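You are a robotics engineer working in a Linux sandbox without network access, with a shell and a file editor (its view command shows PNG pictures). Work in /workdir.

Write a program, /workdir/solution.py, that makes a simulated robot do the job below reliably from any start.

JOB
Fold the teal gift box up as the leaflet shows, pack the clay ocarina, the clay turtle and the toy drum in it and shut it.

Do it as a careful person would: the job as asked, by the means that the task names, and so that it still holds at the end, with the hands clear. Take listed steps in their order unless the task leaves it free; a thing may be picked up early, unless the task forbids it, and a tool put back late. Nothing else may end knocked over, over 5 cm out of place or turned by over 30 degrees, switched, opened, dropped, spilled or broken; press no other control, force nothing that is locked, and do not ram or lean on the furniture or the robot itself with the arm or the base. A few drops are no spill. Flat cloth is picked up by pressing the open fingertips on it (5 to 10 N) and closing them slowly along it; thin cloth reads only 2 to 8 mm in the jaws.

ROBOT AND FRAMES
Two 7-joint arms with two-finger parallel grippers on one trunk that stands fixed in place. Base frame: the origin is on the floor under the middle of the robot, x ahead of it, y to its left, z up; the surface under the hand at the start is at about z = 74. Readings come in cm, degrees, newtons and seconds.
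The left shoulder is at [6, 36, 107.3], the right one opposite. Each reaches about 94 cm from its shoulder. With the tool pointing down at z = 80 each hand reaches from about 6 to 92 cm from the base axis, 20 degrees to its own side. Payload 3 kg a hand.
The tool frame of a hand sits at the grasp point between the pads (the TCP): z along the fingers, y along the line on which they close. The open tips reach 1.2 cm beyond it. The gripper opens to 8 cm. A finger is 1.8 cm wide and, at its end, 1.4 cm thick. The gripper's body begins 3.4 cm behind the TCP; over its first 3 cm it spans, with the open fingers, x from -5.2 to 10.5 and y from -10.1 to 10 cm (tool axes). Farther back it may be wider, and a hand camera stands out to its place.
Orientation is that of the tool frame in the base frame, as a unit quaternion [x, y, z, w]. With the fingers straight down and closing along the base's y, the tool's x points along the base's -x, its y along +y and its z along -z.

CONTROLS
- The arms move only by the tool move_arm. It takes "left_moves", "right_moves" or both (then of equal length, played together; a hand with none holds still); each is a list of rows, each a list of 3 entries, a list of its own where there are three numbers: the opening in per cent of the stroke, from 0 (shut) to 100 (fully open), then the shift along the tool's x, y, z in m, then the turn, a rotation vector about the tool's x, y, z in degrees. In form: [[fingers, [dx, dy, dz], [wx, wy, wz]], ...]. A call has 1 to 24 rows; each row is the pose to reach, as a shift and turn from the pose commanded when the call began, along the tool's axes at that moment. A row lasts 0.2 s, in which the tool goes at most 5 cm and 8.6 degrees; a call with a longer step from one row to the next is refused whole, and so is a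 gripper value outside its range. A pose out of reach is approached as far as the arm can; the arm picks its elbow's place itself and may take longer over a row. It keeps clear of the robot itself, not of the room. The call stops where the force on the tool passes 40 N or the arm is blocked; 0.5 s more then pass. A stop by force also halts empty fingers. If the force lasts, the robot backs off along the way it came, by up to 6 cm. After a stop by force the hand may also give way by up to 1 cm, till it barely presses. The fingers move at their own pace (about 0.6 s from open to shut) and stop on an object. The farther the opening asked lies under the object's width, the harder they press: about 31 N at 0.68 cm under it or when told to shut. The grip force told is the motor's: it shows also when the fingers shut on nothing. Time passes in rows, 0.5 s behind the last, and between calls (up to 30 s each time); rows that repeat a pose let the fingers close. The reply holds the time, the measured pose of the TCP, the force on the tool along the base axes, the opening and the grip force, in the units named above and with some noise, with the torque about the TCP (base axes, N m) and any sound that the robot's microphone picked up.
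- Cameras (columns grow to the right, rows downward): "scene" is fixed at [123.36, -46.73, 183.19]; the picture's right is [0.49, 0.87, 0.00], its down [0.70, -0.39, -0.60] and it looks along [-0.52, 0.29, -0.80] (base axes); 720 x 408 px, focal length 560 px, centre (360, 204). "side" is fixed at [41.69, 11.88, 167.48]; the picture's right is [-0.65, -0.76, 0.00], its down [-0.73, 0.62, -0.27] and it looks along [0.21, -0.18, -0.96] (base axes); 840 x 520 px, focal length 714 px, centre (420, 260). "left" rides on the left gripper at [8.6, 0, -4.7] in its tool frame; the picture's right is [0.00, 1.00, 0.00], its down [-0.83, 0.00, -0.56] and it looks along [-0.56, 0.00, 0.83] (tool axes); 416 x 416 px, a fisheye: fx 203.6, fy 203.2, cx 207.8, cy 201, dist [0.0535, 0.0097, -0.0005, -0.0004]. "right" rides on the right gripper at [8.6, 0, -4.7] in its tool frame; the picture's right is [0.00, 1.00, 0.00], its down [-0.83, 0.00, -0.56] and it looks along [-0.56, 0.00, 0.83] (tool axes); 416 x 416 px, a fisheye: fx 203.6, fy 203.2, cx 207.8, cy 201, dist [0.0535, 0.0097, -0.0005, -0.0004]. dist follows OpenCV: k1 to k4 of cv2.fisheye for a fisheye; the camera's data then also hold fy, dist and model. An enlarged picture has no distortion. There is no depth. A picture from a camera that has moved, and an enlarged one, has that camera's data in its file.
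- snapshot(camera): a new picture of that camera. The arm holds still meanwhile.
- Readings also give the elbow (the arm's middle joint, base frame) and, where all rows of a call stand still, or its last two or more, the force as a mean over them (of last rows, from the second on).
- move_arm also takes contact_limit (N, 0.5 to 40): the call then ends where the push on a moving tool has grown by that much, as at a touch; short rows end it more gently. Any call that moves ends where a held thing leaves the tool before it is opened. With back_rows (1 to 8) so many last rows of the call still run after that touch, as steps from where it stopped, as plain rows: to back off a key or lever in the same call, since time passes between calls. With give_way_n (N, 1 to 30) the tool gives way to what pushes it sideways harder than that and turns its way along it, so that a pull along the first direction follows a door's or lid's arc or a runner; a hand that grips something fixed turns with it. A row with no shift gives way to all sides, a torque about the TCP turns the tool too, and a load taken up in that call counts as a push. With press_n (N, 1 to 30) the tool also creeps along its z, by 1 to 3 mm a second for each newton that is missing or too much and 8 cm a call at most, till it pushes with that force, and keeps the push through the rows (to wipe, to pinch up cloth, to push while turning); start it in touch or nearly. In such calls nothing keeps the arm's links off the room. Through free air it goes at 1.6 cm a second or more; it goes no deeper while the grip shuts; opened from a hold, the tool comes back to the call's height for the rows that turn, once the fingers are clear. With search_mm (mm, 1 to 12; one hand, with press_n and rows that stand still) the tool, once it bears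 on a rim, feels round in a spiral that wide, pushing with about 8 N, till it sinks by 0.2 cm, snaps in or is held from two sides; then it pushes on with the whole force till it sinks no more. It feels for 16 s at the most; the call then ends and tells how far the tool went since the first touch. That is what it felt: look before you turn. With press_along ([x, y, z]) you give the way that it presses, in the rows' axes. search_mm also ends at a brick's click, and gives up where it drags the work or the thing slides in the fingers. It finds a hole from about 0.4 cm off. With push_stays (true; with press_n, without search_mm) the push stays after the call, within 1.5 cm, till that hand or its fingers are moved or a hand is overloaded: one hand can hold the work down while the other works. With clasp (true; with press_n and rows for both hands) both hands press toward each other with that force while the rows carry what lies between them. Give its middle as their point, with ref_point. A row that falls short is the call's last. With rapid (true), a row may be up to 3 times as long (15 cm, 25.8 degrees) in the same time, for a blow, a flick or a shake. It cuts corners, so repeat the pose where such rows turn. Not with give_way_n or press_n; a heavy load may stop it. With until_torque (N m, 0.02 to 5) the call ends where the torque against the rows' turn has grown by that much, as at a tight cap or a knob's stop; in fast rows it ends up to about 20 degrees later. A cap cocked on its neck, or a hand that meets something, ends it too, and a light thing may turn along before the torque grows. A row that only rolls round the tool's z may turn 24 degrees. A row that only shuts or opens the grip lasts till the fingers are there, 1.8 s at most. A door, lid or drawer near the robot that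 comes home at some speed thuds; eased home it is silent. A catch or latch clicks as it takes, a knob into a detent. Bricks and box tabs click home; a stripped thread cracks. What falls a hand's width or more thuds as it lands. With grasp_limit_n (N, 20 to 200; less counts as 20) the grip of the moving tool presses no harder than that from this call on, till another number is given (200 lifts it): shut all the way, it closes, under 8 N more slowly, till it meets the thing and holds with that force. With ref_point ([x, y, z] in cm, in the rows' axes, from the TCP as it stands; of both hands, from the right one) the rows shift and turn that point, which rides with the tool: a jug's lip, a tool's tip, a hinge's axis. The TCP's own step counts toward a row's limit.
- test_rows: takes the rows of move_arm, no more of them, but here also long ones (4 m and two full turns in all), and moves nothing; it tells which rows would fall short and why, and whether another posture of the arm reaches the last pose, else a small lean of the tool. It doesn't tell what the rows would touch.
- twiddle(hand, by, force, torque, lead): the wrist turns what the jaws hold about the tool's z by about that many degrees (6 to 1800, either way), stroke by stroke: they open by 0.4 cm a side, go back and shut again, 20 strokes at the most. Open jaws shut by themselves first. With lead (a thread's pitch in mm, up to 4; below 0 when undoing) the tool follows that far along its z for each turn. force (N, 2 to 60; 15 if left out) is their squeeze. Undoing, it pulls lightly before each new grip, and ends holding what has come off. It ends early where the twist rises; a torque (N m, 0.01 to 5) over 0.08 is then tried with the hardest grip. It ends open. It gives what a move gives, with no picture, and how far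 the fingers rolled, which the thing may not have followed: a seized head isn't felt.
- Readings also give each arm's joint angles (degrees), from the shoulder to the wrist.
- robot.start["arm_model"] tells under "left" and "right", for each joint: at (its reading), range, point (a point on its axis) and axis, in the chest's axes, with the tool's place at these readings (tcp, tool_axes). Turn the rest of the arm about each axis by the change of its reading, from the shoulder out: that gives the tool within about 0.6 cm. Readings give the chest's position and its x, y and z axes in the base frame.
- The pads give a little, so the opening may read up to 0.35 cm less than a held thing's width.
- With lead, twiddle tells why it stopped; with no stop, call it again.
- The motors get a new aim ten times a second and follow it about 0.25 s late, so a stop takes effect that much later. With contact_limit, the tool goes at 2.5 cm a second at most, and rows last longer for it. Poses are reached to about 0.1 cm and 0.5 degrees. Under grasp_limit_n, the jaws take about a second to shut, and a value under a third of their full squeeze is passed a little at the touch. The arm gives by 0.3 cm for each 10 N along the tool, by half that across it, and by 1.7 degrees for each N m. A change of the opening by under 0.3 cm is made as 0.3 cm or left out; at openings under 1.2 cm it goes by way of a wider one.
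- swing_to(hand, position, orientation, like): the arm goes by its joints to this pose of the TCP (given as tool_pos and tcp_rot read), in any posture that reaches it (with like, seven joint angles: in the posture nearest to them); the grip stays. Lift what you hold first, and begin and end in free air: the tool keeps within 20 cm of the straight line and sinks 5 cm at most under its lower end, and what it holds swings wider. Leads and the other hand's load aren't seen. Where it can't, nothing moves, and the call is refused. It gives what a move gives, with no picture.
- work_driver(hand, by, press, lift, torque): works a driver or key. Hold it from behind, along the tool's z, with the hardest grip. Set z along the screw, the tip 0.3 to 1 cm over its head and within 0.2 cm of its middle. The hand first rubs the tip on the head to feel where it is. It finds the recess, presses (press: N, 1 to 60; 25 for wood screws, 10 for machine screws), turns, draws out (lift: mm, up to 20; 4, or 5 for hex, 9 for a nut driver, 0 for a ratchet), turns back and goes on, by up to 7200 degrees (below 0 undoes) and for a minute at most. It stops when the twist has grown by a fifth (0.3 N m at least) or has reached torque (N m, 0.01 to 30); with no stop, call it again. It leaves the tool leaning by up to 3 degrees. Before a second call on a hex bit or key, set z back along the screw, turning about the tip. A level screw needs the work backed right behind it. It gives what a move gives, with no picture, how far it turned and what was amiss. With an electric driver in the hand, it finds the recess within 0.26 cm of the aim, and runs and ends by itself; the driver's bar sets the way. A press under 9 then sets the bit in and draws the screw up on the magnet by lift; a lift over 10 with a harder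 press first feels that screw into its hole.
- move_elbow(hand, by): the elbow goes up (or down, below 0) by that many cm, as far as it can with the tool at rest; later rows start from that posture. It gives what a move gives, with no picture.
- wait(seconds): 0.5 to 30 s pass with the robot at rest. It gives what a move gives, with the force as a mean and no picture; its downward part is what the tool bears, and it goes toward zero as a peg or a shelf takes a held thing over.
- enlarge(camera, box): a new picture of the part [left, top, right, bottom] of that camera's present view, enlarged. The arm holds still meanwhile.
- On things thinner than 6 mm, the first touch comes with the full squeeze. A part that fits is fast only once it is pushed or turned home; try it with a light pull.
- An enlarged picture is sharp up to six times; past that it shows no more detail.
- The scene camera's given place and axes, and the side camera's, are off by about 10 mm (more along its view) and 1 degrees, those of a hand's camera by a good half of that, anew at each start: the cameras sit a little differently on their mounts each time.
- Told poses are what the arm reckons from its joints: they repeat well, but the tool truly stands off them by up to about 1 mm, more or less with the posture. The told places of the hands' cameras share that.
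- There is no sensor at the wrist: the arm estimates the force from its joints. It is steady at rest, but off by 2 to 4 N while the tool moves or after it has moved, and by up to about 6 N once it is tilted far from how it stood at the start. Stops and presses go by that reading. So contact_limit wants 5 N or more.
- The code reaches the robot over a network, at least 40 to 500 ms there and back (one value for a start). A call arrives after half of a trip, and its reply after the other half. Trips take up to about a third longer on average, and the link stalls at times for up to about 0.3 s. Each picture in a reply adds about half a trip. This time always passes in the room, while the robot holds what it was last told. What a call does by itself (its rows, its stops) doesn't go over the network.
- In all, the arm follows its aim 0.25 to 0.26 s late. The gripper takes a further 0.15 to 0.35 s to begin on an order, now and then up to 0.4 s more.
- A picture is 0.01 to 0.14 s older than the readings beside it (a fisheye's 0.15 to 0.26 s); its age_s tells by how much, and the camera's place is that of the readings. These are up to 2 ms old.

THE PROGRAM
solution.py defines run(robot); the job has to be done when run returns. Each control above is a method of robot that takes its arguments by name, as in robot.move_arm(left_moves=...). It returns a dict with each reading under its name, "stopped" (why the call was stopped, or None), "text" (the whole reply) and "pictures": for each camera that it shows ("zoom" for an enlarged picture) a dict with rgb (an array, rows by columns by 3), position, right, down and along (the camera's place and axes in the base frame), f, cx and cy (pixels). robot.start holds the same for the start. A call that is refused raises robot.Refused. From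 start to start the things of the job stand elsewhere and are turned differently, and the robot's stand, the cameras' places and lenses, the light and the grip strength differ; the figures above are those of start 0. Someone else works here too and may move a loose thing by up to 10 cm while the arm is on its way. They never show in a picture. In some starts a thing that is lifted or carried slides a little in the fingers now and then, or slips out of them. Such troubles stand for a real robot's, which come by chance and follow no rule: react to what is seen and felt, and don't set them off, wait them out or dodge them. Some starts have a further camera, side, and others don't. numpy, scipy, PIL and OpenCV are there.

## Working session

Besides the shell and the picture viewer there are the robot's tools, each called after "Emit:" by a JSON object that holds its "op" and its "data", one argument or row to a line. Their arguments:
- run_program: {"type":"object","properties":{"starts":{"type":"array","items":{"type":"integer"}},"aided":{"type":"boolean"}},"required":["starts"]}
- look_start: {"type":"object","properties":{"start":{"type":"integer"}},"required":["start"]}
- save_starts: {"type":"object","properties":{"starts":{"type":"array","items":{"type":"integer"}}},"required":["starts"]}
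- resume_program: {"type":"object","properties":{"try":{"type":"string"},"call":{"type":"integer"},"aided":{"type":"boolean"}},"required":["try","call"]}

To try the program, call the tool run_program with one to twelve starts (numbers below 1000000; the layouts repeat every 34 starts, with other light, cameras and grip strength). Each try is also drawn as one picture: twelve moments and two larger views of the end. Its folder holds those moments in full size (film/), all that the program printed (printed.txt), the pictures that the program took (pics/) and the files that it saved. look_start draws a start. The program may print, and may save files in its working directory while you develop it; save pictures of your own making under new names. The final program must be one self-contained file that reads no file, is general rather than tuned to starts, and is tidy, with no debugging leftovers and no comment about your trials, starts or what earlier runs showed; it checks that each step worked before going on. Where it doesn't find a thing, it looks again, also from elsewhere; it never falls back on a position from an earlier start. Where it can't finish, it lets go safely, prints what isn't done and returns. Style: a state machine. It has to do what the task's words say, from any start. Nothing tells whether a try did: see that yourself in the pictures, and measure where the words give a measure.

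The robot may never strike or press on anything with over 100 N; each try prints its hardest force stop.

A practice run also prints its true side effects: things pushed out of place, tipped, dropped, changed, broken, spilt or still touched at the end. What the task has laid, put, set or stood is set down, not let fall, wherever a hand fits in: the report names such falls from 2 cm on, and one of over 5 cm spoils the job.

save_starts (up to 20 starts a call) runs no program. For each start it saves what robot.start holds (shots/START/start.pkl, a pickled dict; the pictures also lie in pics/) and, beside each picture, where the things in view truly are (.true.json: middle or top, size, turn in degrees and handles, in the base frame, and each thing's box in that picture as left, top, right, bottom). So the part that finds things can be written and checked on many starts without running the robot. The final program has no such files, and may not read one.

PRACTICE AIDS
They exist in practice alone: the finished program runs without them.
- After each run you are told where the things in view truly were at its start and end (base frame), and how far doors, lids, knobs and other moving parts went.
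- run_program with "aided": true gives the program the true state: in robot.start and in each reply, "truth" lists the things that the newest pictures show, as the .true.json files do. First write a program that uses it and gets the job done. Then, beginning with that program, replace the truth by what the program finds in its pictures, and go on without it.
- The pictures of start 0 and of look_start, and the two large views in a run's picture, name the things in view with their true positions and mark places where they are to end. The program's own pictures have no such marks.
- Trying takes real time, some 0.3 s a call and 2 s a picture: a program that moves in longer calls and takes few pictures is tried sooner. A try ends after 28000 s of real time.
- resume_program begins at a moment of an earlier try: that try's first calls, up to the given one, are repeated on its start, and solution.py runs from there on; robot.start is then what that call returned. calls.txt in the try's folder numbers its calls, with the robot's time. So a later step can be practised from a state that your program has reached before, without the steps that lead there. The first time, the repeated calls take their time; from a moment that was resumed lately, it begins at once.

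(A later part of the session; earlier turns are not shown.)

Emit:
{"op": "run_program", "data": {
  "starts": [121,122,124,128,133,119,135,102,134,117,107,112],
  "aided": false
}}

```text
start 121: the program ran to its end; ended at 786 s after 364 calls; force stops 1, the hardest at 40 N; side effects: none; picture: runs/085_start121/film.png
truly, at the start (base frame, cm): teal gift box middle [60.6, -15.6, 74.1], turned 65.0 degrees; clay ocarina middle [74.8, 1.7, 75.1], turned 136.0 degrees; teal gift box inside top [60.5, -15.6, 74.3], turned 65.0 degrees; clay turtle middle [56.4, 7.9, 75.1], turned 87.0 degrees; toy drum middle [48.9, 7.9, 75.1], turned -38.0 degrees; leaflet middle [58.5, 22.9, 87.3], turned 0.0 degrees; teal gift box left side middle [56.3, -24.9, 74.1], turned to -0.0 degrees (shut 90.0, open 0.0); teal gift box left back ear middle [47.5, -20.8, 74.1], turned to 0.0 degrees (shut 90.0, open 0.0); teal gift box left front ear middle [65.1, -29.0, 74.1], turned to -0.0 degrees (shut 90.0, open 0.0); teal gift box back wall middle [51.8, -11.5, 74.1], turned to -0.0 degrees (shut 90.0, open 0.0); teal gift box front wall middle [69.4, -19.8, 74.1], turned to -0.0 degrees (shut 90.0, open 0.0); teal gift box left lid wing middle [39.3, -15.7, 74.1], turned to 0.0 degrees (shut 90.0, open 0.0); teal gift box wall top middle [72.0, -21.0, 74.1], turned to -0.0 degrees (shut 90.0, open 0.0); teal gift box right back ear middle [56.2, -2.3, 74.1], turned to 0.0 degrees (shut 90.0, open 0.0); teal gift box lid middle [43.5, -7.6, 74.1], turned to 0.0 degrees (shut 90.0, open 0.0); teal gift box inner wall middle [74.6, -22.2, 74.1], turned to -0.0 degrees (shut 90.0, open 0.0)
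truly, at the end (base frame, cm): teal gift box middle [57.4, -7.0, 74.1], turned 90.0 degrees; clay ocarina middle [56.0, -10.4, 75.4], turned 112.0 degrees; teal gift box inside top [57.2, -7.0, 74.3], turned 90.0 degrees; clay turtle middle [55.6, -3.6, 75.4], turned 117.0 degrees; toy drum middle [60.2, -7.6, 75.4], turned 69.0 degrees; leaflet middle [58.5, 22.9, 87.3], turned 0.0 degrees; teal gift box left lid wing middle [57.0, -14.1, 77.2], turned to 92.5 degrees (shut 90.0, open 0.0); teal gift box right lid wing middle [56.9, 0.1, 77.2], turned to 92.8 degrees (shut 90.0, open 0.0); teal gift box left side middle [57.4, -14.7, 76.7], turned to 90.4 degrees (shut 90.0, open 0.0); teal gift box right side middle [57.3, 0.6, 76.7], turned to 90.3 degrees (shut 90.0, open 0.0); teal gift box lid middle [56.7, -7.0, 79.2], turned to 93.2 degrees (shut 90.0, open 0.0); teal gift box wall top middle [64.2, -7.0, 79.3], turned to 83.7 degrees (shut 90.0, open 0.0); teal gift box left back ear middle [50.5, -11.8, 76.7], turned to 89.5 degrees (shut 90.0, open 0.0); teal gift box right back ear middle [50.5, -2.2, 76.7], turned to 89.5 degrees (shut 90.0, open 0.0); teal gift box left front ear middle [64.2, -11.7, 76.7], turned to 89.6 degrees (shut 90.0, open 0.0); teal gift box right front ear middle [64.2, -2.3, 76.7], turned to 89.6 degrees (shut 90.0, open 0.0)
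truly, parts that move: teal gift box left side turns from 90 (shut) to 0 (open) degrees: -0 at the start, -0 to 151.2 on the way, 90.4 at the end; teal gift box left back ear turns from 90 (shut) to 0 (open) degrees: 0 at the start, -42.9 to 162.9 on the way, 89.5 at the end; teal gift box left front ear turns from 90 (shut) to 0 (open) degrees: -0 at the start, -42.9 to 163.1 on the way, 89.6 at the end; teal gift box back wall turns from 90 (shut) to 0 (open) degrees: -0 at the start, -0.6 to 90.5 on the way, 86.5 at the end; teal gift box front wall turns from 90 (shut) to 0 (open) degrees: -0 at the start, -0 to 90.5 on the way, 89.5 at the end; teal gift box left lid wing turns from 90 (shut) to 0 (open) degrees: 0 at the start, 0 to 170.7 on the way, 92.5 at the end; teal gift box wall top turns from 90 (shut) to 0 (open) degrees: -0 at the start, -0 to 98.1 on the way, 83.7 at the end; teal gift box right back ear turns from 90 (shut) to 0 (open) degrees: 0 at the start, -44.2 to 161.9 on the way, 89.5 at the end
Trouble with wings: stopped in row 7 (right hand): the force on the tool passed its limit at 40 N (the readings are from after the stop); the commanded pose is now the measured one
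The box is folded, packed and shut.

start 122: the program ran to its end; ended at 1008 s after 487 calls; force stops 2, the hardest at 40 N; side effects: none; picture: runs/085_start122/film.png
truly, at the start (base frame, cm): teal gift box middle [67.9, -8.4, 74.1], turned 81.0 degrees; clay ocarina middle [89.1, 12.5, 75.1], turned 118.0 degrees; teal gift box inside top [67.7, -8.4, 74.3], turned 81.0 degrees; clay turtle middle [66.8, 12.0, 75.1], turned -58.0 degrees; toy drum middle [51.6, 13.0, 75.1], turned 153.0 degrees; leaflet middle [62.4, 29.2, 87.3], turned -4.0 degrees; teal gift box left lid wing middle [47.5, -14.5, 74.1], turned to 0.0 degrees (shut 90.0, open 0.0); teal gift box left back ear middle [56.8, -17.1, 74.1], turned to 0.0 degrees (shut 90.0, open 0.0); teal gift box lid middle [49.2, -5.6, 74.1], turned to 0.0 degrees (shut 90.0, open 0.0); teal gift box back wall middle [58.3, -7.0, 74.1], turned to -0.0 degrees (shut 90.0, open 0.0); teal gift box lid flap middle [40.5, -4.2, 74.1], turned to 0.0 degrees (shut 90.0, open 0.0); teal gift box right lid wing middle [50.2, 3.5, 74.1], turned to 0.0 degrees (shut 90.0, open 0.0); teal gift box right back ear middle [59.9, 3.1, 74.1], turned to 0.0 degrees (shut 90.0, open 0.0); teal gift box left side middle [66.3, -18.5, 74.1], turned to -0.0 degrees (shut 90.0, open 0.0); teal gift box right side middle [69.4, 1.7, 74.1], turned to -0.0 degrees (shut 90.0, open 0.0); teal gift box left front ear middle [76.0, -20.0, 74.1], turned to -0.0 degrees (shut 90.0, open 0.0)
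truly, at the end (base frame, cm): teal gift box middle [62.0, -2.1, 74.1], turned 80.0 degrees; clay ocarina middle [97.7, 11.1, 75.1], turned 114.0 degrees; teal gift box inside top [61.9, -2.0, 74.3], turned 80.0 degrees; clay turtle middle [66.8, 12.0, 75.1], turned -58.0 degrees; toy drum middle [51.6, 13.0, 75.1], turned 153.0 degrees; flute pipe middle [105.2, -1.5, 81.2], turned 0.0 degrees; flute pipe middle [100.8, -4.0, 79.8], turned 0.0 degrees; flute pipe middle [105.2, -6.5, 79.0], turned 0.0 degrees; flute pipe middle [100.8, -9.0, 78.0], turned 0.0 degrees; teal gift box right front ear middle [69.6, 1.3, 76.6], turned to 89.6 degrees (shut 90.0, open 0.0); flute pipe middle [100.8, -14.0, 79.5], turned 0.0 degrees; flute pipe middle [105.2, -11.5, 78.5], turned 0.0 degrees; teal gift box wall top middle [68.8, -3.3, 79.3], turned to 82.7 degrees (shut 90.0, open 0.0); teal gift box front wall middle [69.1, -3.3, 76.7], turned to 89.5 degrees (shut 90.0, open 0.0); teal gift box inner wall middle [68.4, -3.2, 76.8], turned to 96.4 degrees (shut 90.0, open 0.0); teal gift box right side middle [63.4, 5.4, 76.7], turned to 91.2 degrees (shut 90.0, open 0.0)
truly, parts that move: teal gift box left lid wing turns from 90 (shut) to 0 (open) degrees: 0 at the start, 0 to 170.9 on the way, 94.3 at the end; teal gift box left back ear turns from 90 (shut) to 0 (open) degrees: 0 at the start, -50.6 to 166.5 on the way, 89 at the end; teal gift box lid turns from 90 (shut) to 0 (open) degrees: 0 at the start, -0.6 to 11.1 on the way, 0.1 at the end; teal gift box back wall turns from 90 (shut) to 0 (open) degrees: -0 at the start, -1 to 87.7 on the way, 29.2 at the end; teal gift box lid flap turns from 90 (shut) to 0 (open) degrees: 0 at the start, -0.1 to 95.8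 on the way, 46.8 at the end; teal gift box right lid wing turns from 90 (shut) to 0 (open) degrees: 0 at the start, 0 to 171.3 on the way, 94.1 at the end; teal gift box right back ear turns from 90 (shut) to 0 (open) degrees: 0 at the start, -49.9 to 165 on the way, 87 at the end; teal gift box left side turns from 90 (shut) to 0 (open) degrees: -0 at the start, -0 to 153.4 on the way, 89 at the end
Trouble with wings: stopped in row 4 (left hand): the force on the tool passed its limit at 40 N (the readings are from after the stop); the commanded pose is now the measured one
Trouble with wings: stopped in row 8 (right hand): the force on the tool passed its limit at 40 N (the readings are from after the stop); the commanded pose is now the measured one
Trouble with pack: the clay ocarina was missed
Trouble with pack: the left hand fell short of its pose
Trouble with pack: the left hand fell short of its pose
Trouble with pack: the left hand fell short of its pose
Trouble with pack: the left hand fell short of its pose
Trouble with pack: the left hand fell short of its pose
Trouble with pack: the left hand fell short of its pose
Trouble with pack: the left hand fell short of its pose
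Trouble with pack: the left hand fell short of its pose
Trouble with pack: the left hand fell short of its pose
Trouble with pack: the left hand fell short of its pose
Trouble with pack: the left hand fell short of its pose
Trouble with pack: the left hand fell short of its pose
Trouble with pack: the left hand fell short of its pose
Not done: pack, shut

start 124: the program ran to its end; ended at 977 s after 472 calls; force stops 0; side effects: none; picture: runs/085_start124/film.png
truly, at the start (base frame, cm): teal gift box middle [69.8, -14.3, 74.1], turned 92.0 degrees; clay ocarina middle [83.7, 5.3, 75.1], turned 147.0 degrees; teal gift box inside top [69.7, -14.3, 74.3], turned 92.0 degrees; clay turtle middle [61.6, 4.7, 75.1], turned 1.0 degrees; toy drum middle [44.4, 2.0, 75.1], turned 168.0 degrees; leaflet middle [55.9, 23.6, 87.3], turned -2.0 degrees; teal gift box left lid wing middle [50.8, -24.0, 74.1], turned to 0.0 degrees (shut 90.0, open 0.0); teal gift box left back ear middle [60.4, -24.8, 74.1], turned to 0.0 degrees (shut 90.0, open 0.0); teal gift box lid middle [50.9, -14.8, 74.1], turned to 0.0 degrees (shut 90.0, open 0.0); teal gift box back wall middle [60.1, -14.6, 74.1], turned to -0.0 degrees (shut 90.0, open 0.0); teal gift box left side middle [70.1, -24.5, 74.1], turned to -0.0 degrees (shut 90.0, open 0.0); teal gift box lid flap middle [42.2, -15.1, 74.1], turned to 0.0 degrees (shut 90.0, open 0.0); teal gift box right lid wing middle [50.4, -5.7, 74.1], turned to 0.0 degrees (shut 90.0, open 0.0); teal gift box right back ear middle [59.9, -4.4, 74.1], turned to 0.0 degrees (shut 90.0, open 0.0); teal gift box left front ear middle [79.8, -24.3, 74.1], turned to -0.0 degrees (shut 90.0, open 0.0); teal gift box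 right side middle [69.6, -4.1, 74.1], turned to -0.0 degrees (shut 90.0, open 0.0)
truly, at the end (base frame, cm): teal gift box middle [56.9, -7.1, 74.1], turned 90.0 degrees; clay ocarina middle [55.8, -9.3, 75.4], turned -98.0 degrees; teal gift box inside top [56.7, -7.1, 74.3], turned 90.0 degrees; clay turtle middle [59.2, -4.8, 75.4], turned -90.0 degrees; toy drum middle [54.2, -3.2, 75.4], turned 159.0 degrees; teal gift box wall top middle [63.7, -7.0, 79.3], turned to 82.7 degrees (shut 90.0, open 0.0); teal gift box right front ear middle [63.7, -2.3, 76.7], turned to 89.6 degrees (shut 90.0, open 0.0); teal gift box inner wall middle [63.3, -7.0, 76.8], turned to 96.4 degrees (shut 90.0, open 0.0); teal gift box front wall middle [64.0, -7.0, 76.7], turned to 89.5 degrees (shut 90.0, open 0.0); teal gift box right side middle [56.8, 0.6, 76.7], turned to 90.1 degrees (shut 90.0, open 0.0); teal gift box lid flap middle [42.3, -7.2, 90.2], turned to 50.1 degrees (shut 90.0, open 0.0); teal gift box left front ear middle [63.7, -11.7, 76.6], turned to 89.6 degrees (shut 90.0, open 0.0); teal gift box right lid wing middle [44.7, 0.0, 83.0], turned to 92.2 degrees (shut 90.0, open 0.0); teal gift box right back ear middle [49.8, -2.3, 76.7], turned to 85.2 degrees (shut 90.0, open 0.0); teal gift box left side middle [56.9, -14.7, 76.7], turned to 91.2 degrees (shut 90.0, open 0.0); teal gift box lid middle [43.0, -7.1, 82.1], turned to 55.5 degrees (shut 90.0, open 0.0)
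truly, parts that move: teal gift box left lid wing turns from 90 (shut) to 0 (open) degrees: 0 at the start, 0 to 171.9 on the way, 89.3 at the end; teal gift box left back ear turns from 90 (shut) to 0 (open) degrees: 0 at the start, -47 to 164.7 on the way, 86 at the end; teal gift box lid turns from 90 (shut) to 0 (open) degrees: 0 at the start, -0.8 to 100.3 on the way, 55.5 at the end; teal gift box back wall turns from 90 (shut) to 0 (open) degrees: -0 at the start, -0.3 to 90.5 on the way, 16.8 at the end; teal gift box left side turns from 90 (shut) to 0 (open) degrees: -0 at the start, -0 to 152.5 on the way, 91.2 at the end; teal gift box lid flap turns from 90 (shut) to 0 (open) degrees: 0 at the start, 0 to 98.6 on the way, 50.1 at the end; teal gift box right lid wing turns from 90 (shut) to 0 (open) degrees: 0 at the start, 0 to 170.7 on the way, 92.2 at the end; teal gift box right back ear turns from 90 (shut) to 0 (open) degrees: 0 at the start, -39.6 to 162.6 on the way, 85.2 at the end
Trouble with shut: the flap caught on the front wall
Trouble with shut: a wing caught on a side wall
Trouble with shut: a wing caught on a side wall
Trouble with shut: the lid did not follow the finger
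Trouble with shut: the lid did not follow the finger
Trouble with shut: the lid did not follow the finger
Not done: shut

start 128: the program ran to its end; ended at 902 s after 401 calls; force stops 0; side effects: none; picture: runs/085_start128/film.png
truly, at the start (base frame, cm): teal gift box middle [69.2, -2.0, 74.1], turned 93.0 degrees; clay ocarina middle [89.9, 13.2, 75.1], turned 107.0 degrees; teal gift box inside top [69.0, -2.0, 74.3], turned 93.0 degrees; clay turtle middle [64.6, 16.7, 75.1], turned 131.0 degrees; toy drum middle [56.0, 17.5, 75.1], turned -102.0 degrees; teal gift box left side middle [69.7, -12.2, 74.1], turned to -0.0 degrees (shut 90.0, open 0.0); teal gift box left back ear middle [60.0, -12.7, 74.1], turned to 0.0 degrees (shut 90.0, open 0.0); teal gift box left front ear middle [79.4, -11.7, 74.1], turned to -0.0 degrees (shut 90.0, open 0.0); teal gift box back wall middle [59.5, -2.5, 74.1], turned to -0.0 degrees (shut 90.0, open 0.0); teal gift box left lid wing middle [50.4, -12.0, 74.1], turned to 0.0 degrees (shut 90.0, open 0.0); leaflet middle [65.0, 32.3, 87.3], turned 0.0 degrees; teal gift box front wall middle [78.9, -1.5, 74.1], turned to -0.0 degrees (shut 90.0, open 0.0); teal gift box lid middle [50.3, -2.9, 74.1], turned to 0.0 degrees (shut 90.0, open 0.0); teal gift box wall top middle [81.8, -1.4, 74.1], turned to -0.0 degrees (shut 90.0, open 0.0); teal gift box inner wall middle [84.6, -1.3, 74.1], turned to -0.0 degrees (shut 90.0, open 0.0); teal gift box right side middle [68.7, 8.2, 74.1], turned to -0.0 degrees (shut 90.0, open 0.0)
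truly, at the end (base frame, cm): teal gift box middle [60.3, -0.8, 74.1], turned 89.0 degrees; clay ocarina middle [58.4, -3.6, 75.4], turned -142.0 degrees; teal gift box inside top [60.2, -0.8, 74.3], turned 89.0 degrees; clay turtle middle [58.7, 2.7, 75.4], turned 112.0 degrees; toy drum middle [63.2, -0.9, 75.4], turned 179.0 degrees; teal gift box right lid wing middle [60.0, 6.3, 77.1], turned to 93.0 degrees (shut 90.0, open 0.0); teal gift box left lid wing middle [59.7, -7.9, 77.1], turned to 93.5 degrees (shut 90.0, open 0.0); teal gift box right side middle [60.5, 6.9, 76.7], turned to 89.6 degrees (shut 90.0, open 0.0); teal gift box left side middle [60.2, -8.4, 76.7], turned to 90.8 degrees (shut 90.0, open 0.0); leaflet middle [65.4, 32.6, 87.3], turned 0.0 degrees; teal gift box lid middle [59.6, -0.8, 79.0], turned to 94.3 degrees (shut 90.0, open 0.0); teal gift box right back ear middle [53.6, 4.1, 76.7], turned to 89.7 degrees (shut 90.0, open 0.0); teal gift box wall top middle [67.2, -0.9, 79.3], turned to 85.1 degrees (shut 90.0, open 0.0); teal gift box left back ear middle [53.4, -5.5, 76.7], turned to 89.5 degrees (shut 90.0, open 0.0); teal gift box right front ear middle [67.3, 3.8, 76.7], turned to 89.6 degrees (shut 90.0, open 0.0); teal gift box left front ear middle [67.1, -5.6, 76.7], turned to 89.6 degrees (shut 90.0, open 0.0)
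truly, parts that move: teal gift box left side turns from 90 (shut) to 0 (open) degrees: -0 at the start, -9.3 to 151.1 on the way, 90.8 at the end; teal gift box left back ear turns from 90 (shut) to 0 (open) degrees: 0 at the start, -42.2 to 162.1 on the way, 89.5 at the end; teal gift box left front ear turns from 90 (shut) to 0 (open) degrees: -0 at the start, -42.3 to 160.4 on the way, 89.6 at the end; teal gift box back wall turns from 90 (shut) to 0 (open) degrees: -0 at the start, -0.7 to 90.5 on the way, 86.6 at the end; teal gift box left lid wing turns from 90 (shut) to 0 (open) degrees: 0 at the start, 0 to 172 on the way, 93.5 at the end; teal gift box front wall turns from 90 (shut) to 0 (open) degrees: -0 at the start, -0 to 90.5 on the way, 89.5 at the end; teal gift box lid turns from 90 (shut) to 0 (open) degrees: 0 at the start, -0.7 to 94.3 on the way, 94.3 at the end; teal gift box wall top turns from 90 (shut) to 0 (open) degrees: -0 at the start, -0 to 98 on the way, 85.1 at the end
The box is folded, packed and shut.

start 133: the program ran to its end; ended at 890 s after 398 calls; force stops 0; side effects: none; picture: runs/085_start133/film.png
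truly, at the start (base frame, cm): teal gift box middle [62.8, -20.4, 74.1], turned 65.0 degrees; clay ocarina middle [61.3, 0.1, 75.1], turned 56.0 degrees; teal gift box inside top [62.6, -20.3, 74.3], turned 65.0 degrees; clay turtle middle [80.0, 6.8, 75.1], turned 36.0 degrees; toy drum middle [70.8, 5.7, 75.1], turned -16.0 degrees; leaflet middle [61.0, 25.0, 87.3], turned 1.0 degrees; teal gift box left side middle [58.5, -29.7, 74.1], turned to -0.0 degrees (shut 90.0, open 0.0); teal gift box left back ear middle [49.7, -25.6, 74.1], turned to 0.0 degrees (shut 90.0, open 0.0); teal gift box back wall middle [53.9, -16.3, 74.1], turned to -0.0 degrees (shut 90.0, open 0.0); teal gift box left front ear middle [67.4, -33.7, 74.1], turned to -0.0 degrees (shut 90.0, open 0.0); teal gift box front wall middle [71.6, -24.4, 74.1], turned to -0.0 degrees (shut 90.0, open 0.0); teal gift box wall top middle [74.2, -25.6, 74.1], turned to -0.0 degrees (shut 90.0, open 0.0); teal gift box left lid wing middle [41.5, -20.7, 74.1], turned to 0.0 degrees (shut 90.0, open 0.0); teal gift box right side middle [67.0, -11.1, 74.1], turned to -0.0 degrees (shut 90.0, open 0.0); teal gift box inner wall middle [76.8, -26.8, 74.1], turned to 0.0 degrees (shut 90.0, open 0.0); teal gift box lid middle [45.6, -12.5, 74.1], turned to 0.0 degrees (shut 90.0, open 0.0)
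truly, at the end (base frame, cm): teal gift box middle [57.5, -6.8, 74.1], turned 90.0 degrees; clay ocarina middle [56.4, -10.3, 75.4], turned 54.0 degrees; teal gift box inside top [57.4, -6.8, 74.3], turned 90.0 degrees; clay turtle middle [56.0, -3.3, 75.4], turned 97.0 degrees; toy drum middle [60.6, -6.3, 75.4], turned -28.0 degrees; leaflet middle [61.0, 25.0, 87.3], turned 1.0 degrees; teal gift box right lid wing middle [57.1, 0.3, 77.0], turned to 93.2 degrees (shut 90.0, open 0.0); teal gift box left lid wing middle [57.0, -13.9, 77.0], turned to 93.5 degrees (shut 90.0, open 0.0); teal gift box right side middle [57.6, 0.8, 76.7], turned to 91.0 degrees (shut 90.0, open 0.0); teal gift box left side middle [57.5, -14.4, 76.7], turned to 91.4 degrees (shut 90.0, open 0.0); teal gift box lid middle [56.8, -6.8, 78.9], turned to 94.9 degrees (shut 90.0, open 0.0); teal gift box right back ear middle [50.7, -2.0, 76.7], turned to 89.5 degrees (shut 90.0, open 0.0); teal gift box wall top middle [64.4, -6.9, 79.3], turned to 84.0 degrees (shut 90.0, open 0.0); teal gift box left back ear middle [50.7, -11.5, 76.6], turned to 89.5 degrees (shut 90.0, open 0.0); teal gift box right front ear middle [64.4, -2.2, 76.7], turned to 89.6 degrees (shut 90.0, open 0.0); teal gift box left front ear middle [64.4, -11.5, 76.6], turned to 89.6 degrees (shut 90.0, open 0.0)
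truly, parts that move: teal gift box left side turns from 90 (shut) to 0 (open) degrees: -0 at the start, -0 to 151.4 on the way, 91.4 at the end; teal gift box left back ear turns from 90 (shut) to 0 (open) degrees: 0 at the start, -43.1 to 167.2 on the way, 89.5 at the end; teal gift box back wall turns from 90 (shut) to 0 (open) degrees: -0 at the start, -0.9 to 90.5 on the way, 86.6 at the end; teal gift box left front ear turns from 90 (shut) to 0 (open) degrees: -0 at the start, -43.2 to 163.7 on the way, 89.6 at the end; teal gift box front wall turns from 90 (shut) to 0 (open) degrees: -0 at the start, -0 to 90.5 on the way, 89.5 at the end; teal gift box wall top turns from 90 (shut) to 0 (open) degrees: -0 at the start, -0 to 97.8 on the way, 84 at the end; teal gift box left lid wing turns from 90 (shut) to 0 (open) degrees: 0 at the start, 0 to 172 on the way, 93.5 at the end; teal gift box right side turns from 90 (shut) to 0 (open) degrees: -0 at the start, -0 to 150.5 on the way, 91 at the end
Trouble with pack: the clay turtle has slipped out
The box is folded, packed and shut.

start 119: the program ran to its end; ended at 829 s after 390 calls; force stops 0; side effects: none; picture: runs/085_start119/film.png
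truly, at the start (base frame, cm): teal gift box middle [65.0, -11.4, 74.1], turned 76.0 degrees; clay ocarina middle [85.0, 2.6, 75.1], turned -18.0 degrees; teal gift box inside top [64.8, -11.4, 74.3], turned 76.0 degrees; clay turtle middle [64.7, 12.5, 75.1], turned -13.0 degrees; toy drum middle [81.8, 11.9, 75.1], turned -37.0 degrees; leaflet middle [62.7, 32.7, 87.3], turned 5.0 degrees; teal gift box left side middle [62.6, -21.3, 74.1], turned to -0.0 degrees (shut 90.0, open 0.0); teal gift box left back ear middle [53.2, -19.0, 74.1], turned to 0.0 degrees (shut 90.0, open 0.0); teal gift box left front ear middle [72.1, -23.6, 74.1], turned to -0.0 degrees (shut 90.0, open 0.0); teal gift box back wall middle [55.5, -9.1, 74.1], turned to -0.0 degrees (shut 90.0, open 0.0); teal gift box left lid wing middle [44.1, -15.8, 74.1], turned to 0.0 degrees (shut 90.0, open 0.0); teal gift box right lid wing middle [48.4, 2.0, 74.1], turned to 0.0 degrees (shut 90.0, open 0.0); teal gift box front wall middle [74.4, -13.7, 74.1], turned to -0.0 degrees (shut 90.0, open 0.0); teal gift box wall top middle [77.2, -14.3, 74.1], turned to -0.0 degrees (shut 90.0, open 0.0); teal gift box right back ear middle [58.0, 0.8, 74.1], turned to 0.0 degrees (shut 90.0, open 0.0); teal gift box lid middle [46.6, -7.0, 74.1], turned to 0.0 degrees (shut 90.0, open 0.0)
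truly, at the end (base frame, cm): teal gift box middle [59.9, -1.8, 74.1], turned 90.0 degrees; clay ocarina middle [58.4, -4.7, 75.4], turned 92.0 degrees; teal gift box inside top [59.7, -1.8, 74.3], turned 90.0 degrees; clay turtle middle [58.5, 1.1, 75.4], turned 96.0 degrees; toy drum middle [62.9, -2.3, 75.4], turned 160.0 degrees; teal gift box right lid wing middle [59.4, 5.4, 77.0], turned to 92.3 degrees (shut 90.0, open 0.0); teal gift box left lid wing middle [59.4, -8.9, 77.0], turned to 92.9 degrees (shut 90.0, open 0.0); teal gift box right side middle [59.9, 5.9, 76.7], turned to 89.7 degrees (shut 90.0, open 0.0); teal gift box left side middle [59.8, -9.4, 76.7], turned to 91.0 degrees (shut 90.0, open 0.0); teal gift box lid middle [59.2, -1.8, 79.0], turned to 94.7 degrees (shut 90.0, open 0.0); leaflet middle [62.7, 32.7, 87.3], turned 5.0 degrees; teal gift box right back ear middle [53.1, 3.1, 76.7], turned to 89.7 degrees (shut 90.0, open 0.0); teal gift box wall top middle [66.7, -1.8, 79.3], turned to 85.3 degrees (shut 90.0, open 0.0); teal gift box left back ear middle [53.0, -6.5, 76.7], turned to 89.5 degrees (shut 90.0, open 0.0); teal gift box right front ear middle [66.7, 2.9, 76.7], turned to 89.6 degrees (shut 90.0, open 0.0); teal gift box left front ear middle [66.7, -6.5, 76.7], turned to 89.6 degrees (shut 90.0, open 0.0)
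truly, parts that move: teal gift box left side turns from 90 (shut) to 0 (open) degrees: -0 at the start, -0 to 152.7 on the way, 91 at the end; teal gift box left back ear turns from 90 (shut) to 0 (open) degrees: 0 at the start, -48 to 166.3 on the way, 89.5 at the end; teal gift box left front ear turns from 90 (shut) to 0 (open) degrees: -0 at the start, -48.1 to 163.8 on the way, 89.6 at the end; teal gift box back wall turns from 90 (shut) to 0 (open) degrees: -0 at the start, -0.8 to 90.5 on the way, 86.6 at the end; teal gift box left lid wing turns from 90 (shut) to 0 (open) degrees: 0 at the start, 0 to 171.3 on the way, 92.9 at the end; teal gift box right lid wing turns from 90 (shut) to 0 (open) degrees: 0 at the start, 0 to 170.9 on the way, 92.3 at the end; teal gift box front wall turns from 90 (shut) to 0 (open) degrees: -0 at the start, -0 to 90.5 on the way, 89.5 at the end; teal gift box wall top turns from 90 (shut) to 0 (open) degrees: -0 at the start, -0 to 98 on the way, 85.3 at the end
The box is folded, packed and shut.

start 135: the program ran to its end; ended at 883 s after 430 calls; force stops 0; side effects: none; picture: runs/085_start135/film.png
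truly, at the start (base frame, cm): teal gift box middle [61.6, -11.3, 74.1], turned 101.0 degrees; clay ocarina middle [84.2, 8.9, 75.1], turned -1.0 degrees; teal gift box inside top [61.5, -11.4, 74.3], turned 101.0 degrees; clay turtle middle [69.8, 7.9, 75.1], turned -84.0 degrees; toy drum middle [61.7, 6.6, 75.1], turned -178.0 degrees; leaflet middle [68.6, 23.1, 87.3], turned 2.0 degrees; teal gift box left side middle [63.6, -21.4, 74.1], turned to -0.0 degrees (shut 90.0, open 0.0); teal gift box left front ear middle [73.1, -19.5, 74.1], turned to -0.0 degrees (shut 90.0, open 0.0); teal gift box left back ear middle [54.1, -23.2, 74.1], turned to 0.0 degrees (shut 90.0, open 0.0); teal gift box front wall middle [71.2, -9.5, 74.1], turned to -0.0 degrees (shut 90.0, open 0.0); teal gift box back wall middle [52.1, -13.2, 74.1], turned to -0.0 degrees (shut 90.0, open 0.0); teal gift box wall top middle [74.0, -8.9, 74.1], turned to -0.0 degrees (shut 90.0, open 0.0); teal gift box inner wall middle [76.8, -8.4, 74.1], turned to 0.0 degrees (shut 90.0, open 0.0); teal gift box left lid wing middle [44.5, -24.0, 74.1], turned to 0.0 degrees (shut 90.0, open 0.0); teal gift box right side middle [59.7, -1.3, 74.1], turned to -0.0 degrees (shut 90.0, open 0.0); teal gift box right front ear middle [69.3, 0.5, 74.1], turned to -0.0 degrees (shut 90.0, open 0.0)
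truly, at the end (base frame, cm): teal gift box middle [59.7, -2.7, 74.1], turned 89.0 degrees; clay ocarina middle [58.1, -6.1, 75.4], turned 66.0 degrees; teal gift box inside top [59.5, -2.7, 74.3], turned 89.0 degrees; clay turtle middle [58.2, 0.6, 75.4], turned 91.0 degrees; toy drum middle [62.4, -3.3, 75.4], turned 99.0 degrees; leaflet middle [69.8, 23.2, 87.3], turned 3.0 degrees; teal gift box left lid wing middle [59.1, -9.8, 77.3], turned to 92.5 degrees (shut 90.0, open 0.0); teal gift box right lid wing middle [59.4, 4.4, 77.3], turned to 92.0 degrees (shut 90.0, open 0.0); teal gift box left side middle [59.5, -10.4, 76.7], turned to 89.6 degrees (shut 90.0, open 0.0); teal gift box right side middle [59.8, 5.0, 76.7], turned to 89.3 degrees (shut 90.0, open 0.0); teal gift box lid middle [59.0, -2.7, 79.2], turned to 92.8 degrees (shut 90.0, open 0.0); teal gift box right back ear middle [52.9, 2.3, 76.7], turned to 89.5 degrees (shut 90.0, open 0.0); teal gift box left back ear middle [52.7, -7.4, 76.7], turned to 89.4 degrees (shut 90.0, open 0.0); teal gift box wall top middle [66.5, -2.8, 79.3], turned to 84.7 degrees (shut 90.0, open 0.0); teal gift box left front ear middle [66.4, -7.6, 76.7], turned to 89.6 degrees (shut 90.0, open 0.0); teal gift box right front ear middle [66.6, 1.9, 76.7], turned to 89.6 degrees (shut 90.0, open 0.0)
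truly, parts that move: teal gift box left side turns from 90 (shut) to 0 (open) degrees: -0 at the start, -0 to 152.5 on the way, 89.6 at the end; teal gift box left front ear turns from 90 (shut) to 0 (open) degrees: -0 at the start, -47.5 to 159.8 on the way, 89.6 at the end; teal gift box left back ear turns from 90 (shut) to 0 (open) degrees: 0 at the start, -47.4 to 161 on the way, 89.4 at the end; teal gift box front wall turns from 90 (shut) to 0 (open) degrees: -0 at the start, -0.9 to 90.3 on the way, 89.5 at the end; teal gift box back wall turns from 90 (shut) to 0 (open) degrees: -0 at the start, -0.9 to 90.5 on the way, 86.4 at the end; teal gift box wall top turns from 90 (shut) to 0 (open) degrees: -0 at the start, -0 to 97.9 on the way, 84.7 at the end; teal gift box inner wall turns from 90 (shut) to 0 (open) degrees: 0 at the start, -2.4 to 109.9 on the way, 94.4 at the end; teal gift box left lid wing turns from 90 (shut) to 0 (open) degrees: 0 at the start, 0 to 171.3 on the way, 92.5 at the end
Trouble with pack: the fingers met something beside the clay ocarina
The box is folded, packed and shut.

start 102: the program ran to its end; ended at 791 s after 377 calls; force stops 0; side effects: none; picture: runs/085_start102/film.png
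truly, at the start (base frame, cm): teal gift box middle [58.2, -15.0, 74.1], turned -91.0 degrees; clay ocarina middle [72.7, 8.8, 75.1], turned -10.0 degrees; teal gift box inside top [58.4, -15.0, 74.3], turned -91.0 degrees; clay turtle middle [60.0, 6.8, 75.1], turned 84.0 degrees; toy drum middle [53.0, 8.3, 75.1], turned 108.0 degrees; leaflet middle [56.7, 23.9, 87.3], turned 1.0 degrees; teal gift box right side middle [58.0, -25.2, 74.1], turned to -0.0 degrees (shut 90.0, open 0.0); teal gift box right front ear middle [48.3, -25.0, 74.1], turned to -0.0 degrees (shut 90.0, open 0.0); teal gift box right back ear middle [67.7, -25.4, 74.1], turned to 0.0 degrees (shut 90.0, open 0.0); teal gift box front wall middle [48.5, -14.8, 74.1], turned to -0.0 degrees (shut 90.0, open 0.0); teal gift box wall top middle [45.6, -14.7, 74.1], turned to -0.0 degrees (shut 90.0, open 0.0); teal gift box back wall middle [68.0, -15.3, 74.1], turned to -0.0 degrees (shut 90.0, open 0.0); teal gift box inner wall middle [42.8, -14.7, 74.1], turned to 0.0 degrees (shut 90.0, open 0.0); teal gift box left front ear middle [48.7, -4.6, 74.1], turned to -0.0 degrees (shut 90.0, open 0.0); teal gift box right lid wing middle [77.3, -24.6, 74.1], turned to 0.0 degrees (shut 90.0, open 0.0); teal gift box left side middle [58.5, -4.8, 74.1], turned to -0.0 degrees (shut 90.0, open 0.0)
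truly, at the end (base frame, cm): teal gift box middle [56.5, -7.7, 74.1], turned 89.0 degrees; clay ocarina middle [55.3, -4.8, 75.4], turned 131.0 degrees; teal gift box inside top [56.3, -7.7, 74.3], turned 89.0 degrees; clay turtle middle [55.3, -9.8, 75.4], turned 54.0 degrees; toy drum middle [59.9, -8.1, 75.4], turned 38.0 degrees; leaflet middle [56.7, 23.9, 87.3], turned 1.0 degrees; teal gift box right lid wing middle [56.2, -0.6, 77.1], turned to 92.8 degrees (shut 90.0, open 0.0); teal gift box left lid wing middle [55.8, -14.9, 77.1], turned to 92.4 degrees (shut 90.0, open 0.0); teal gift box right side middle [56.7, -0.1, 76.7], turned to 89.7 degrees (shut 90.0, open 0.0); teal gift box left side middle [56.3, -15.3, 76.7], turned to 91.4 degrees (shut 90.0, open 0.0); teal gift box lid middle [55.8, -7.7, 79.0], turned to 94.2 degrees (shut 90.0, open 0.0); teal gift box right back ear middle [49.8, -2.8, 76.7], turned to 89.5 degrees (shut 90.0, open 0.0); teal gift box wall top middle [63.3, -7.9, 79.3], turned to 81.0 degrees (shut 90.0, open 0.0); teal gift box left back ear middle [49.5, -12.3, 76.6], turned to 89.5 degrees (shut 90.0, open 0.0); teal gift box right front ear middle [63.4, -3.2, 76.7], turned to 89.6 degrees (shut 90.0, open 0.0); teal gift box left front ear middle [63.2, -12.6, 76.6], turned to 89.6 degrees (shut 90.0, open 0.0)
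truly, parts that move: teal gift box right side turns from 90 (shut) to 0 (open) degrees: -0 at the start, -0 to 155.9 on the way, 89.7 at the end; teal gift box right front ear turns from 90 (shut) to 0 (open) degrees: -0 at the start, -59 to 163 on the way, 89.6 at the end; teal gift box right back ear turns from 90 (shut) to 0 (open) degrees: 0 at the start, -59 to 165.1 on the way, 89.5 at the end; teal gift box front wall turns from 90 (shut) to 0 (open) degrees: -0 at the start, -0 to 90.5 on the way, 89.5 at the end; teal gift box wall top turns from 90 (shut) to 0 (open) degrees: -0 at the start, -0 to 86.9 on the way, 81 at the end; teal gift box back wall turns from 90 (shut) to 0 (open) degrees: -0 at the start, -0.4 to 90.5 on the way, 86.5 at the end; teal gift box inner wall turns from 90 (shut) to 0 (open) degrees: 0 at the start, -2.5 to 110.3 on the way, 98.1 at the end; teal gift box left front ear turns from 90 (shut) to 0 (open) degrees: -0 at the start, -42.7 to 162.3 on the way, 89.6 at the end
The box is folded, packed and shut.

start 134: the program ran to its end; ended at 981 s after 397 calls; force stops 1, the hardest at 40 N; side effects: none; picture: runs/085_start134/film.png
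truly, at the start (base frame, cm): teal gift box middle [62.4, -11.9, 74.1], turned 68.0 degrees; clay ocarina middle [53.5, 12.7, 75.1], turned -72.0 degrees; teal gift box inside top [62.2, -11.8, 74.3], turned 68.0 degrees; clay turtle middle [72.9, 5.3, 75.1], turned -174.0 degrees; toy drum middle [60.9, 13.1, 75.1], turned -83.0 degrees; leaflet middle [60.5, 28.2, 87.3], turned 2.0 degrees; teal gift box left side middle [58.5, -21.3, 74.1], turned to -0.0 degrees (shut 90.0, open 0.0); teal gift box left back ear middle [49.6, -17.7, 74.1], turned to 0.0 degrees (shut 90.0, open 0.0); teal gift box left front ear middle [67.5, -25.0, 74.1], turned to -0.0 degrees (shut 90.0, open 0.0); teal gift box left lid wing middle [41.1, -13.1, 74.1], turned to 0.0 degrees (shut 90.0, open 0.0); teal gift box back wall middle [53.4, -8.2, 74.1], turned to -0.0 degrees (shut 90.0, open 0.0); teal gift box front wall middle [71.4, -15.6, 74.1], turned to -0.0 degrees (shut 90.0, open 0.0); teal gift box wall top middle [74.1, -16.7, 74.1], turned to -0.0 degrees (shut 90.0, open 0.0); teal gift box lid middle [44.9, -4.7, 74.1], turned to 0.0 degrees (shut 90.0, open 0.0); teal gift box inner wall middle [76.7, -17.7, 74.1], turned to 0.0 degrees (shut 90.0, open 0.0); teal gift box right side middle [66.2, -2.4, 74.1], turned to -0.0 degrees (shut 90.0, open 0.0)
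truly, at the end (base frame, cm): teal gift box middle [60.7, -0.9, 74.1], turned 89.0 degrees; clay ocarina middle [59.2, -3.9, 75.4], turned -168.0 degrees; teal gift box inside top [60.5, -0.9, 74.3], turned 89.0 degrees; clay turtle middle [59.3, 2.8, 75.4], turned 97.0 degrees; toy drum middle [63.7, -0.9, 75.4], turned -135.0 degrees; leaflet middle [60.5, 29.4, 87.3], turned -1.0 degrees; teal gift box left lid wing middle [60.0, -8.0, 77.0], turned to 93.7 degrees (shut 90.0, open 0.0); teal gift box right lid wing middle [60.4, 6.2, 77.0], turned to 93.9 degrees (shut 90.0, open 0.0); teal gift box left side middle [60.5, -8.5, 76.7], turned to 91.4 degrees (shut 90.0, open 0.0); teal gift box right side middle [60.9, 6.7, 76.7], turned to 91.2 degrees (shut 90.0, open 0.0); teal gift box lid middle [60.0, -0.9, 78.9], turned to 95.0 degrees (shut 90.0, open 0.0); teal gift box right back ear middle [54.0, 4.0, 76.6], turned to 89.5 degrees (shut 90.0, open 0.0); teal gift box wall top middle [67.6, -1.1, 79.3], turned to 86.0 degrees (shut 90.0, open 0.0); teal gift box left back ear middle [53.7, -5.5, 76.6], turned to 89.5 degrees (shut 90.0, open 0.0); teal gift box left front ear middle [67.4, -5.7, 76.6], turned to 89.6 degrees (shut 90.0, open 0.0); teal gift box right front ear middle [67.6, 3.6, 76.6], turned to 89.6 degrees (shut 90.0, open 0.0)
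truly, parts that move: teal gift box left side turns from 90 (shut) to 0 (open) degrees: -0 at the start, -0 to 151.2 on the way, 91.4 at the end; teal gift box left back ear turns from 90 (shut) to 0 (open) degrees: 0 at the start, -42.6 to 164.5 on the way, 89.5 at the end; teal gift box left front ear turns from 90 (shut) to 0 (open) degrees: -0 at the start, -42.7 to 163.8 on the way, 89.6 at the end; teal gift box left lid wing turns from 90 (shut) to 0 (open) degrees: 0 at the start, 0 to 171.3 on the way, 93.7 at the end; teal gift box back wall turns from 90 (shut) to 0 (open) degrees: -0 at the start, -0.8 to 90.5 on the way, 87.7 at the end; teal gift box front wall turns from 90 (shut) to 0 (open) degrees: -0 at the start, -0 to 90.5 on the way, 89.5 at the end; teal gift box wall top turns from 90 (shut) to 0 (open) degrees: -0 at the start, -0 to 98.4 on the way, 86 at the end; teal gift box lid turns from 90 (shut) to 0 (open) degrees: 0 at the start, -0.7 to 95 on the way, 95 at the end
Trouble with back wall: stopped in row 12 (right hand): the force on the tool passed its limit at 40 N (the readings are from after the stop); the commanded pose is now the measured one
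The box is folded, packed and shut.

start 117: the program ran to its end; ended at 822 s after 390 calls; force stops 0; side effects: none; picture: runs/085_start117/film.png
truly, at the start (base frame, cm): teal gift box middle [53.0, -5.7, 74.1], turned -92.0 degrees; clay ocarina middle [66.3, 11.3, 75.1], turned 101.0 degrees; teal gift box inside top [53.1, -5.7, 74.3], turned -92.0 degrees; clay turtle middle [57.2, 10.2, 75.1], turned 64.0 degrees; toy drum middle [46.3, 12.6, 75.1], turned 154.0 degrees; leaflet middle [55.0, 27.4, 87.3], turned 2.0 degrees; teal gift box right side middle [52.6, -15.9, 74.1], turned to -0.0 degrees (shut 90.0, open 0.0); teal gift box right back ear middle [62.3, -16.3, 74.1], turned to 0.0 degrees (shut 90.0, open 0.0); teal gift box left front ear middle [43.6, 4.8, 74.1], turned to -0.0 degrees (shut 90.0, open 0.0); teal gift box right front ear middle [42.9, -15.6, 74.1], turned to -0.0 degrees (shut 90.0, open 0.0); teal gift box back wall middle [62.7, -6.1, 74.1], turned to -0.0 degrees (shut 90.0, open 0.0); teal gift box right lid wing middle [71.9, -15.6, 74.1], turned to 0.0 degrees (shut 90.0, open 0.0); teal gift box left side middle [53.4, 4.5, 74.1], turned to -0.0 degrees (shut 90.0, open 0.0); teal gift box front wall middle [43.3, -5.4, 74.1], turned to -0.0 degrees (shut 90.0, open 0.0); teal gift box lid middle [71.9, -6.4, 74.1], turned to 0.0 degrees (shut 90.0, open 0.0); teal gift box wall top middle [40.4, -5.3, 74.1], turned to -0.0 degrees (shut 90.0, open 0.0)
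truly, at the end (base frame, cm): teal gift box middle [56.6, -7.6, 74.1], turned 89.0 degrees; clay ocarina middle [55.0, -4.1, 75.4], turned 89.0 degrees; teal gift box inside top [56.4, -7.6, 74.3], turned 89.0 degrees; clay turtle middle [55.1, -9.7, 75.4], turned 95.0 degrees; toy drum middle [59.8, -6.8, 75.4], turned 71.0 degrees; teal gift box right lid wing middle [56.2, -0.5, 77.0], turned to 93.3 degrees (shut 90.0, open 0.0); teal gift box left lid wing middle [56.0, -14.7, 77.0], turned to 92.5 degrees (shut 90.0, open 0.0); teal gift box right side middle [56.7, 0.0, 76.7], turned to 90.0 degrees (shut 90.0, open 0.0); teal gift box left side middle [56.4, -15.3, 76.7], turned to 89.7 degrees (shut 90.0, open 0.0); teal gift box lid middle [55.9, -7.6, 79.0], turned to 94.8 degrees (shut 90.0, open 0.0); leaflet middle [55.0, 27.4, 87.3], turned 2.0 degrees; teal gift box right back ear middle [49.8, -2.7, 76.7], turned to 89.5 degrees (shut 90.0, open 0.0); teal gift box left back ear middle [49.7, -12.3, 76.7], turned to 89.6 degrees (shut 90.0, open 0.0); teal gift box wall top middle [63.4, -7.7, 79.3], turned to 87.9 degrees (shut 90.0, open 0.0); teal gift box left front ear middle [63.3, -12.5, 76.7], turned to 89.6 degrees (shut 90.0, open 0.0); teal gift box right front ear middle [63.5, -3.0, 76.7], turned to 89.6 degrees (shut 90.0, open 0.0)
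truly, parts that move: teal gift box right side turns from 90 (shut) to 0 (open) degrees: -0 at the start, -8.7 to 155.5 on the way, 90 at the end; teal gift box right back ear turns from 90 (shut) to 0 (open) degrees: 0 at the start, -57.6 to 162.9 on the way, 89.5 at the end; teal gift box left front ear turns from 90 (shut) to 0 (open) degrees: -0 at the start, -45.3 to 160.2 on the way, 89.6 at the end; teal gift box right front ear turns from 90 (shut) to 0 (open) degrees: -0 at the start, -57.6 to 160.7 on the way, 89.6 at the end; teal gift box back wall turns from 90 (shut) to 0 (open) degrees: -0 at the start, -0.2 to 90.5 on the way, 87.7 at the end; teal gift box right lid wing turns from 90 (shut) to 0 (open) degrees: 0 at the start, 0 to 171.9 on the way, 93.3 at the end; teal gift box left side turns from 90 (shut) to 0 (open) degrees: -0 at the start, -0 to 151.9 on the way, 89.7 at the end; teal gift box front wall turns from 90 (shut) to 0 (open) degrees: -0 at the start, -0 to 90.6 on the way, 89.4 at the end
The box is folded, packed and shut.

start 107: the program ran to its end; ended at 955 s after 381 calls; force stops 0; side effects: none; picture: runs/085_start107/film.png
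truly, at the start (base frame, cm): teal gift box middle [57.1, -8.1, 74.1], turned 101.0 degrees; clay ocarina middle [66.0, 7.6, 75.1], turned -22.0 degrees; teal gift box inside top [56.9, -8.1, 74.3], turned 101.0 degrees; clay turtle middle [41.1, 6.7, 75.1], turned 118.0 degrees; toy drum middle [49.4, 7.4, 75.1], turned -159.0 degrees; leaflet middle [53.9, 23.8, 87.3], turned -4.0 degrees; teal gift box left side middle [59.0, -18.1, 74.1], turned to -0.0 degrees (shut 90.0, open 0.0); teal gift box left front ear middle [68.6, -16.2, 74.1], turned to -0.0 degrees (shut 90.0, open 0.0); teal gift box left back ear middle [49.6, -20.0, 74.1], turned to 0.0 degrees (shut 90.0, open 0.0); teal gift box front wall middle [66.6, -6.2, 74.1], turned to -0.0 degrees (shut 90.0, open 0.0); teal gift box wall top middle [69.4, -5.6, 74.1], turned to -0.0 degrees (shut 90.0, open 0.0); teal gift box back wall middle [47.5, -10.0, 74.1], turned to -0.0 degrees (shut 90.0, open 0.0); teal gift box inner wall middle [72.2, -5.1, 74.1], turned to -0.0 degrees (shut 90.0, open 0.0); teal gift box left lid wing middle [40.0, -20.8, 74.1], turned to 0.0 degrees (shut 90.0, open 0.0); teal gift box right side middle [55.1, 1.9, 74.1], turned to -0.0 degrees (shut 90.0, open 0.0); teal gift box right back ear middle [45.6, 0.0, 74.1], turned to 0.0 degrees (shut 90.0, open 0.0)
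truly, at the end (base frame, cm): teal gift box middle [57.1, -7.5, 74.1], turned 89.0 degrees; clay ocarina middle [55.8, -10.7, 75.4], turned 136.0 degrees; teal gift box inside top [56.9, -7.5, 74.3], turned 89.0 degrees; clay turtle middle [55.5, -5.1, 75.4], turned -105.0 degrees; toy drum middle [60.3, -8.1, 75.4], turned 157.0 degrees; leaflet middle [53.9, 23.8, 87.3], turned -4.0 degrees; teal gift box left lid wing middle [56.5, -14.6, 77.0], turned to 93.8 degrees (shut 90.0, open 0.0); teal gift box right lid wing middle [56.7, -0.4, 77.0], turned to 93.4 degrees (shut 90.0, open 0.0); teal gift box left side middle [57.0, -15.1, 76.7], turned to 91.1 degrees (shut 90.0, open 0.0); teal gift box right side middle [57.2, 0.2, 76.7], turned to 89.7 degrees (shut 90.0, open 0.0); teal gift box lid middle [56.4, -7.5, 79.0], turned to 94.6 degrees (shut 90.0, open 0.0); teal gift box right back ear middle [50.3, -2.6, 76.7], turned to 89.6 degrees (shut 90.0, open 0.0); teal gift box wall top middle [63.9, -7.6, 79.3], turned to 86.8 degrees (shut 90.0, open 0.0); teal gift box left back ear middle [50.2, -12.1, 76.6], turned to 89.5 degrees (shut 90.0, open 0.0); teal gift box left front ear middle [63.9, -12.3, 76.6], turned to 89.6 degrees (shut 90.0, open 0.0); teal gift box right front ear middle [64.0, -2.9, 76.7], turned to 89.6 degrees (shut 90.0, open 0.0)
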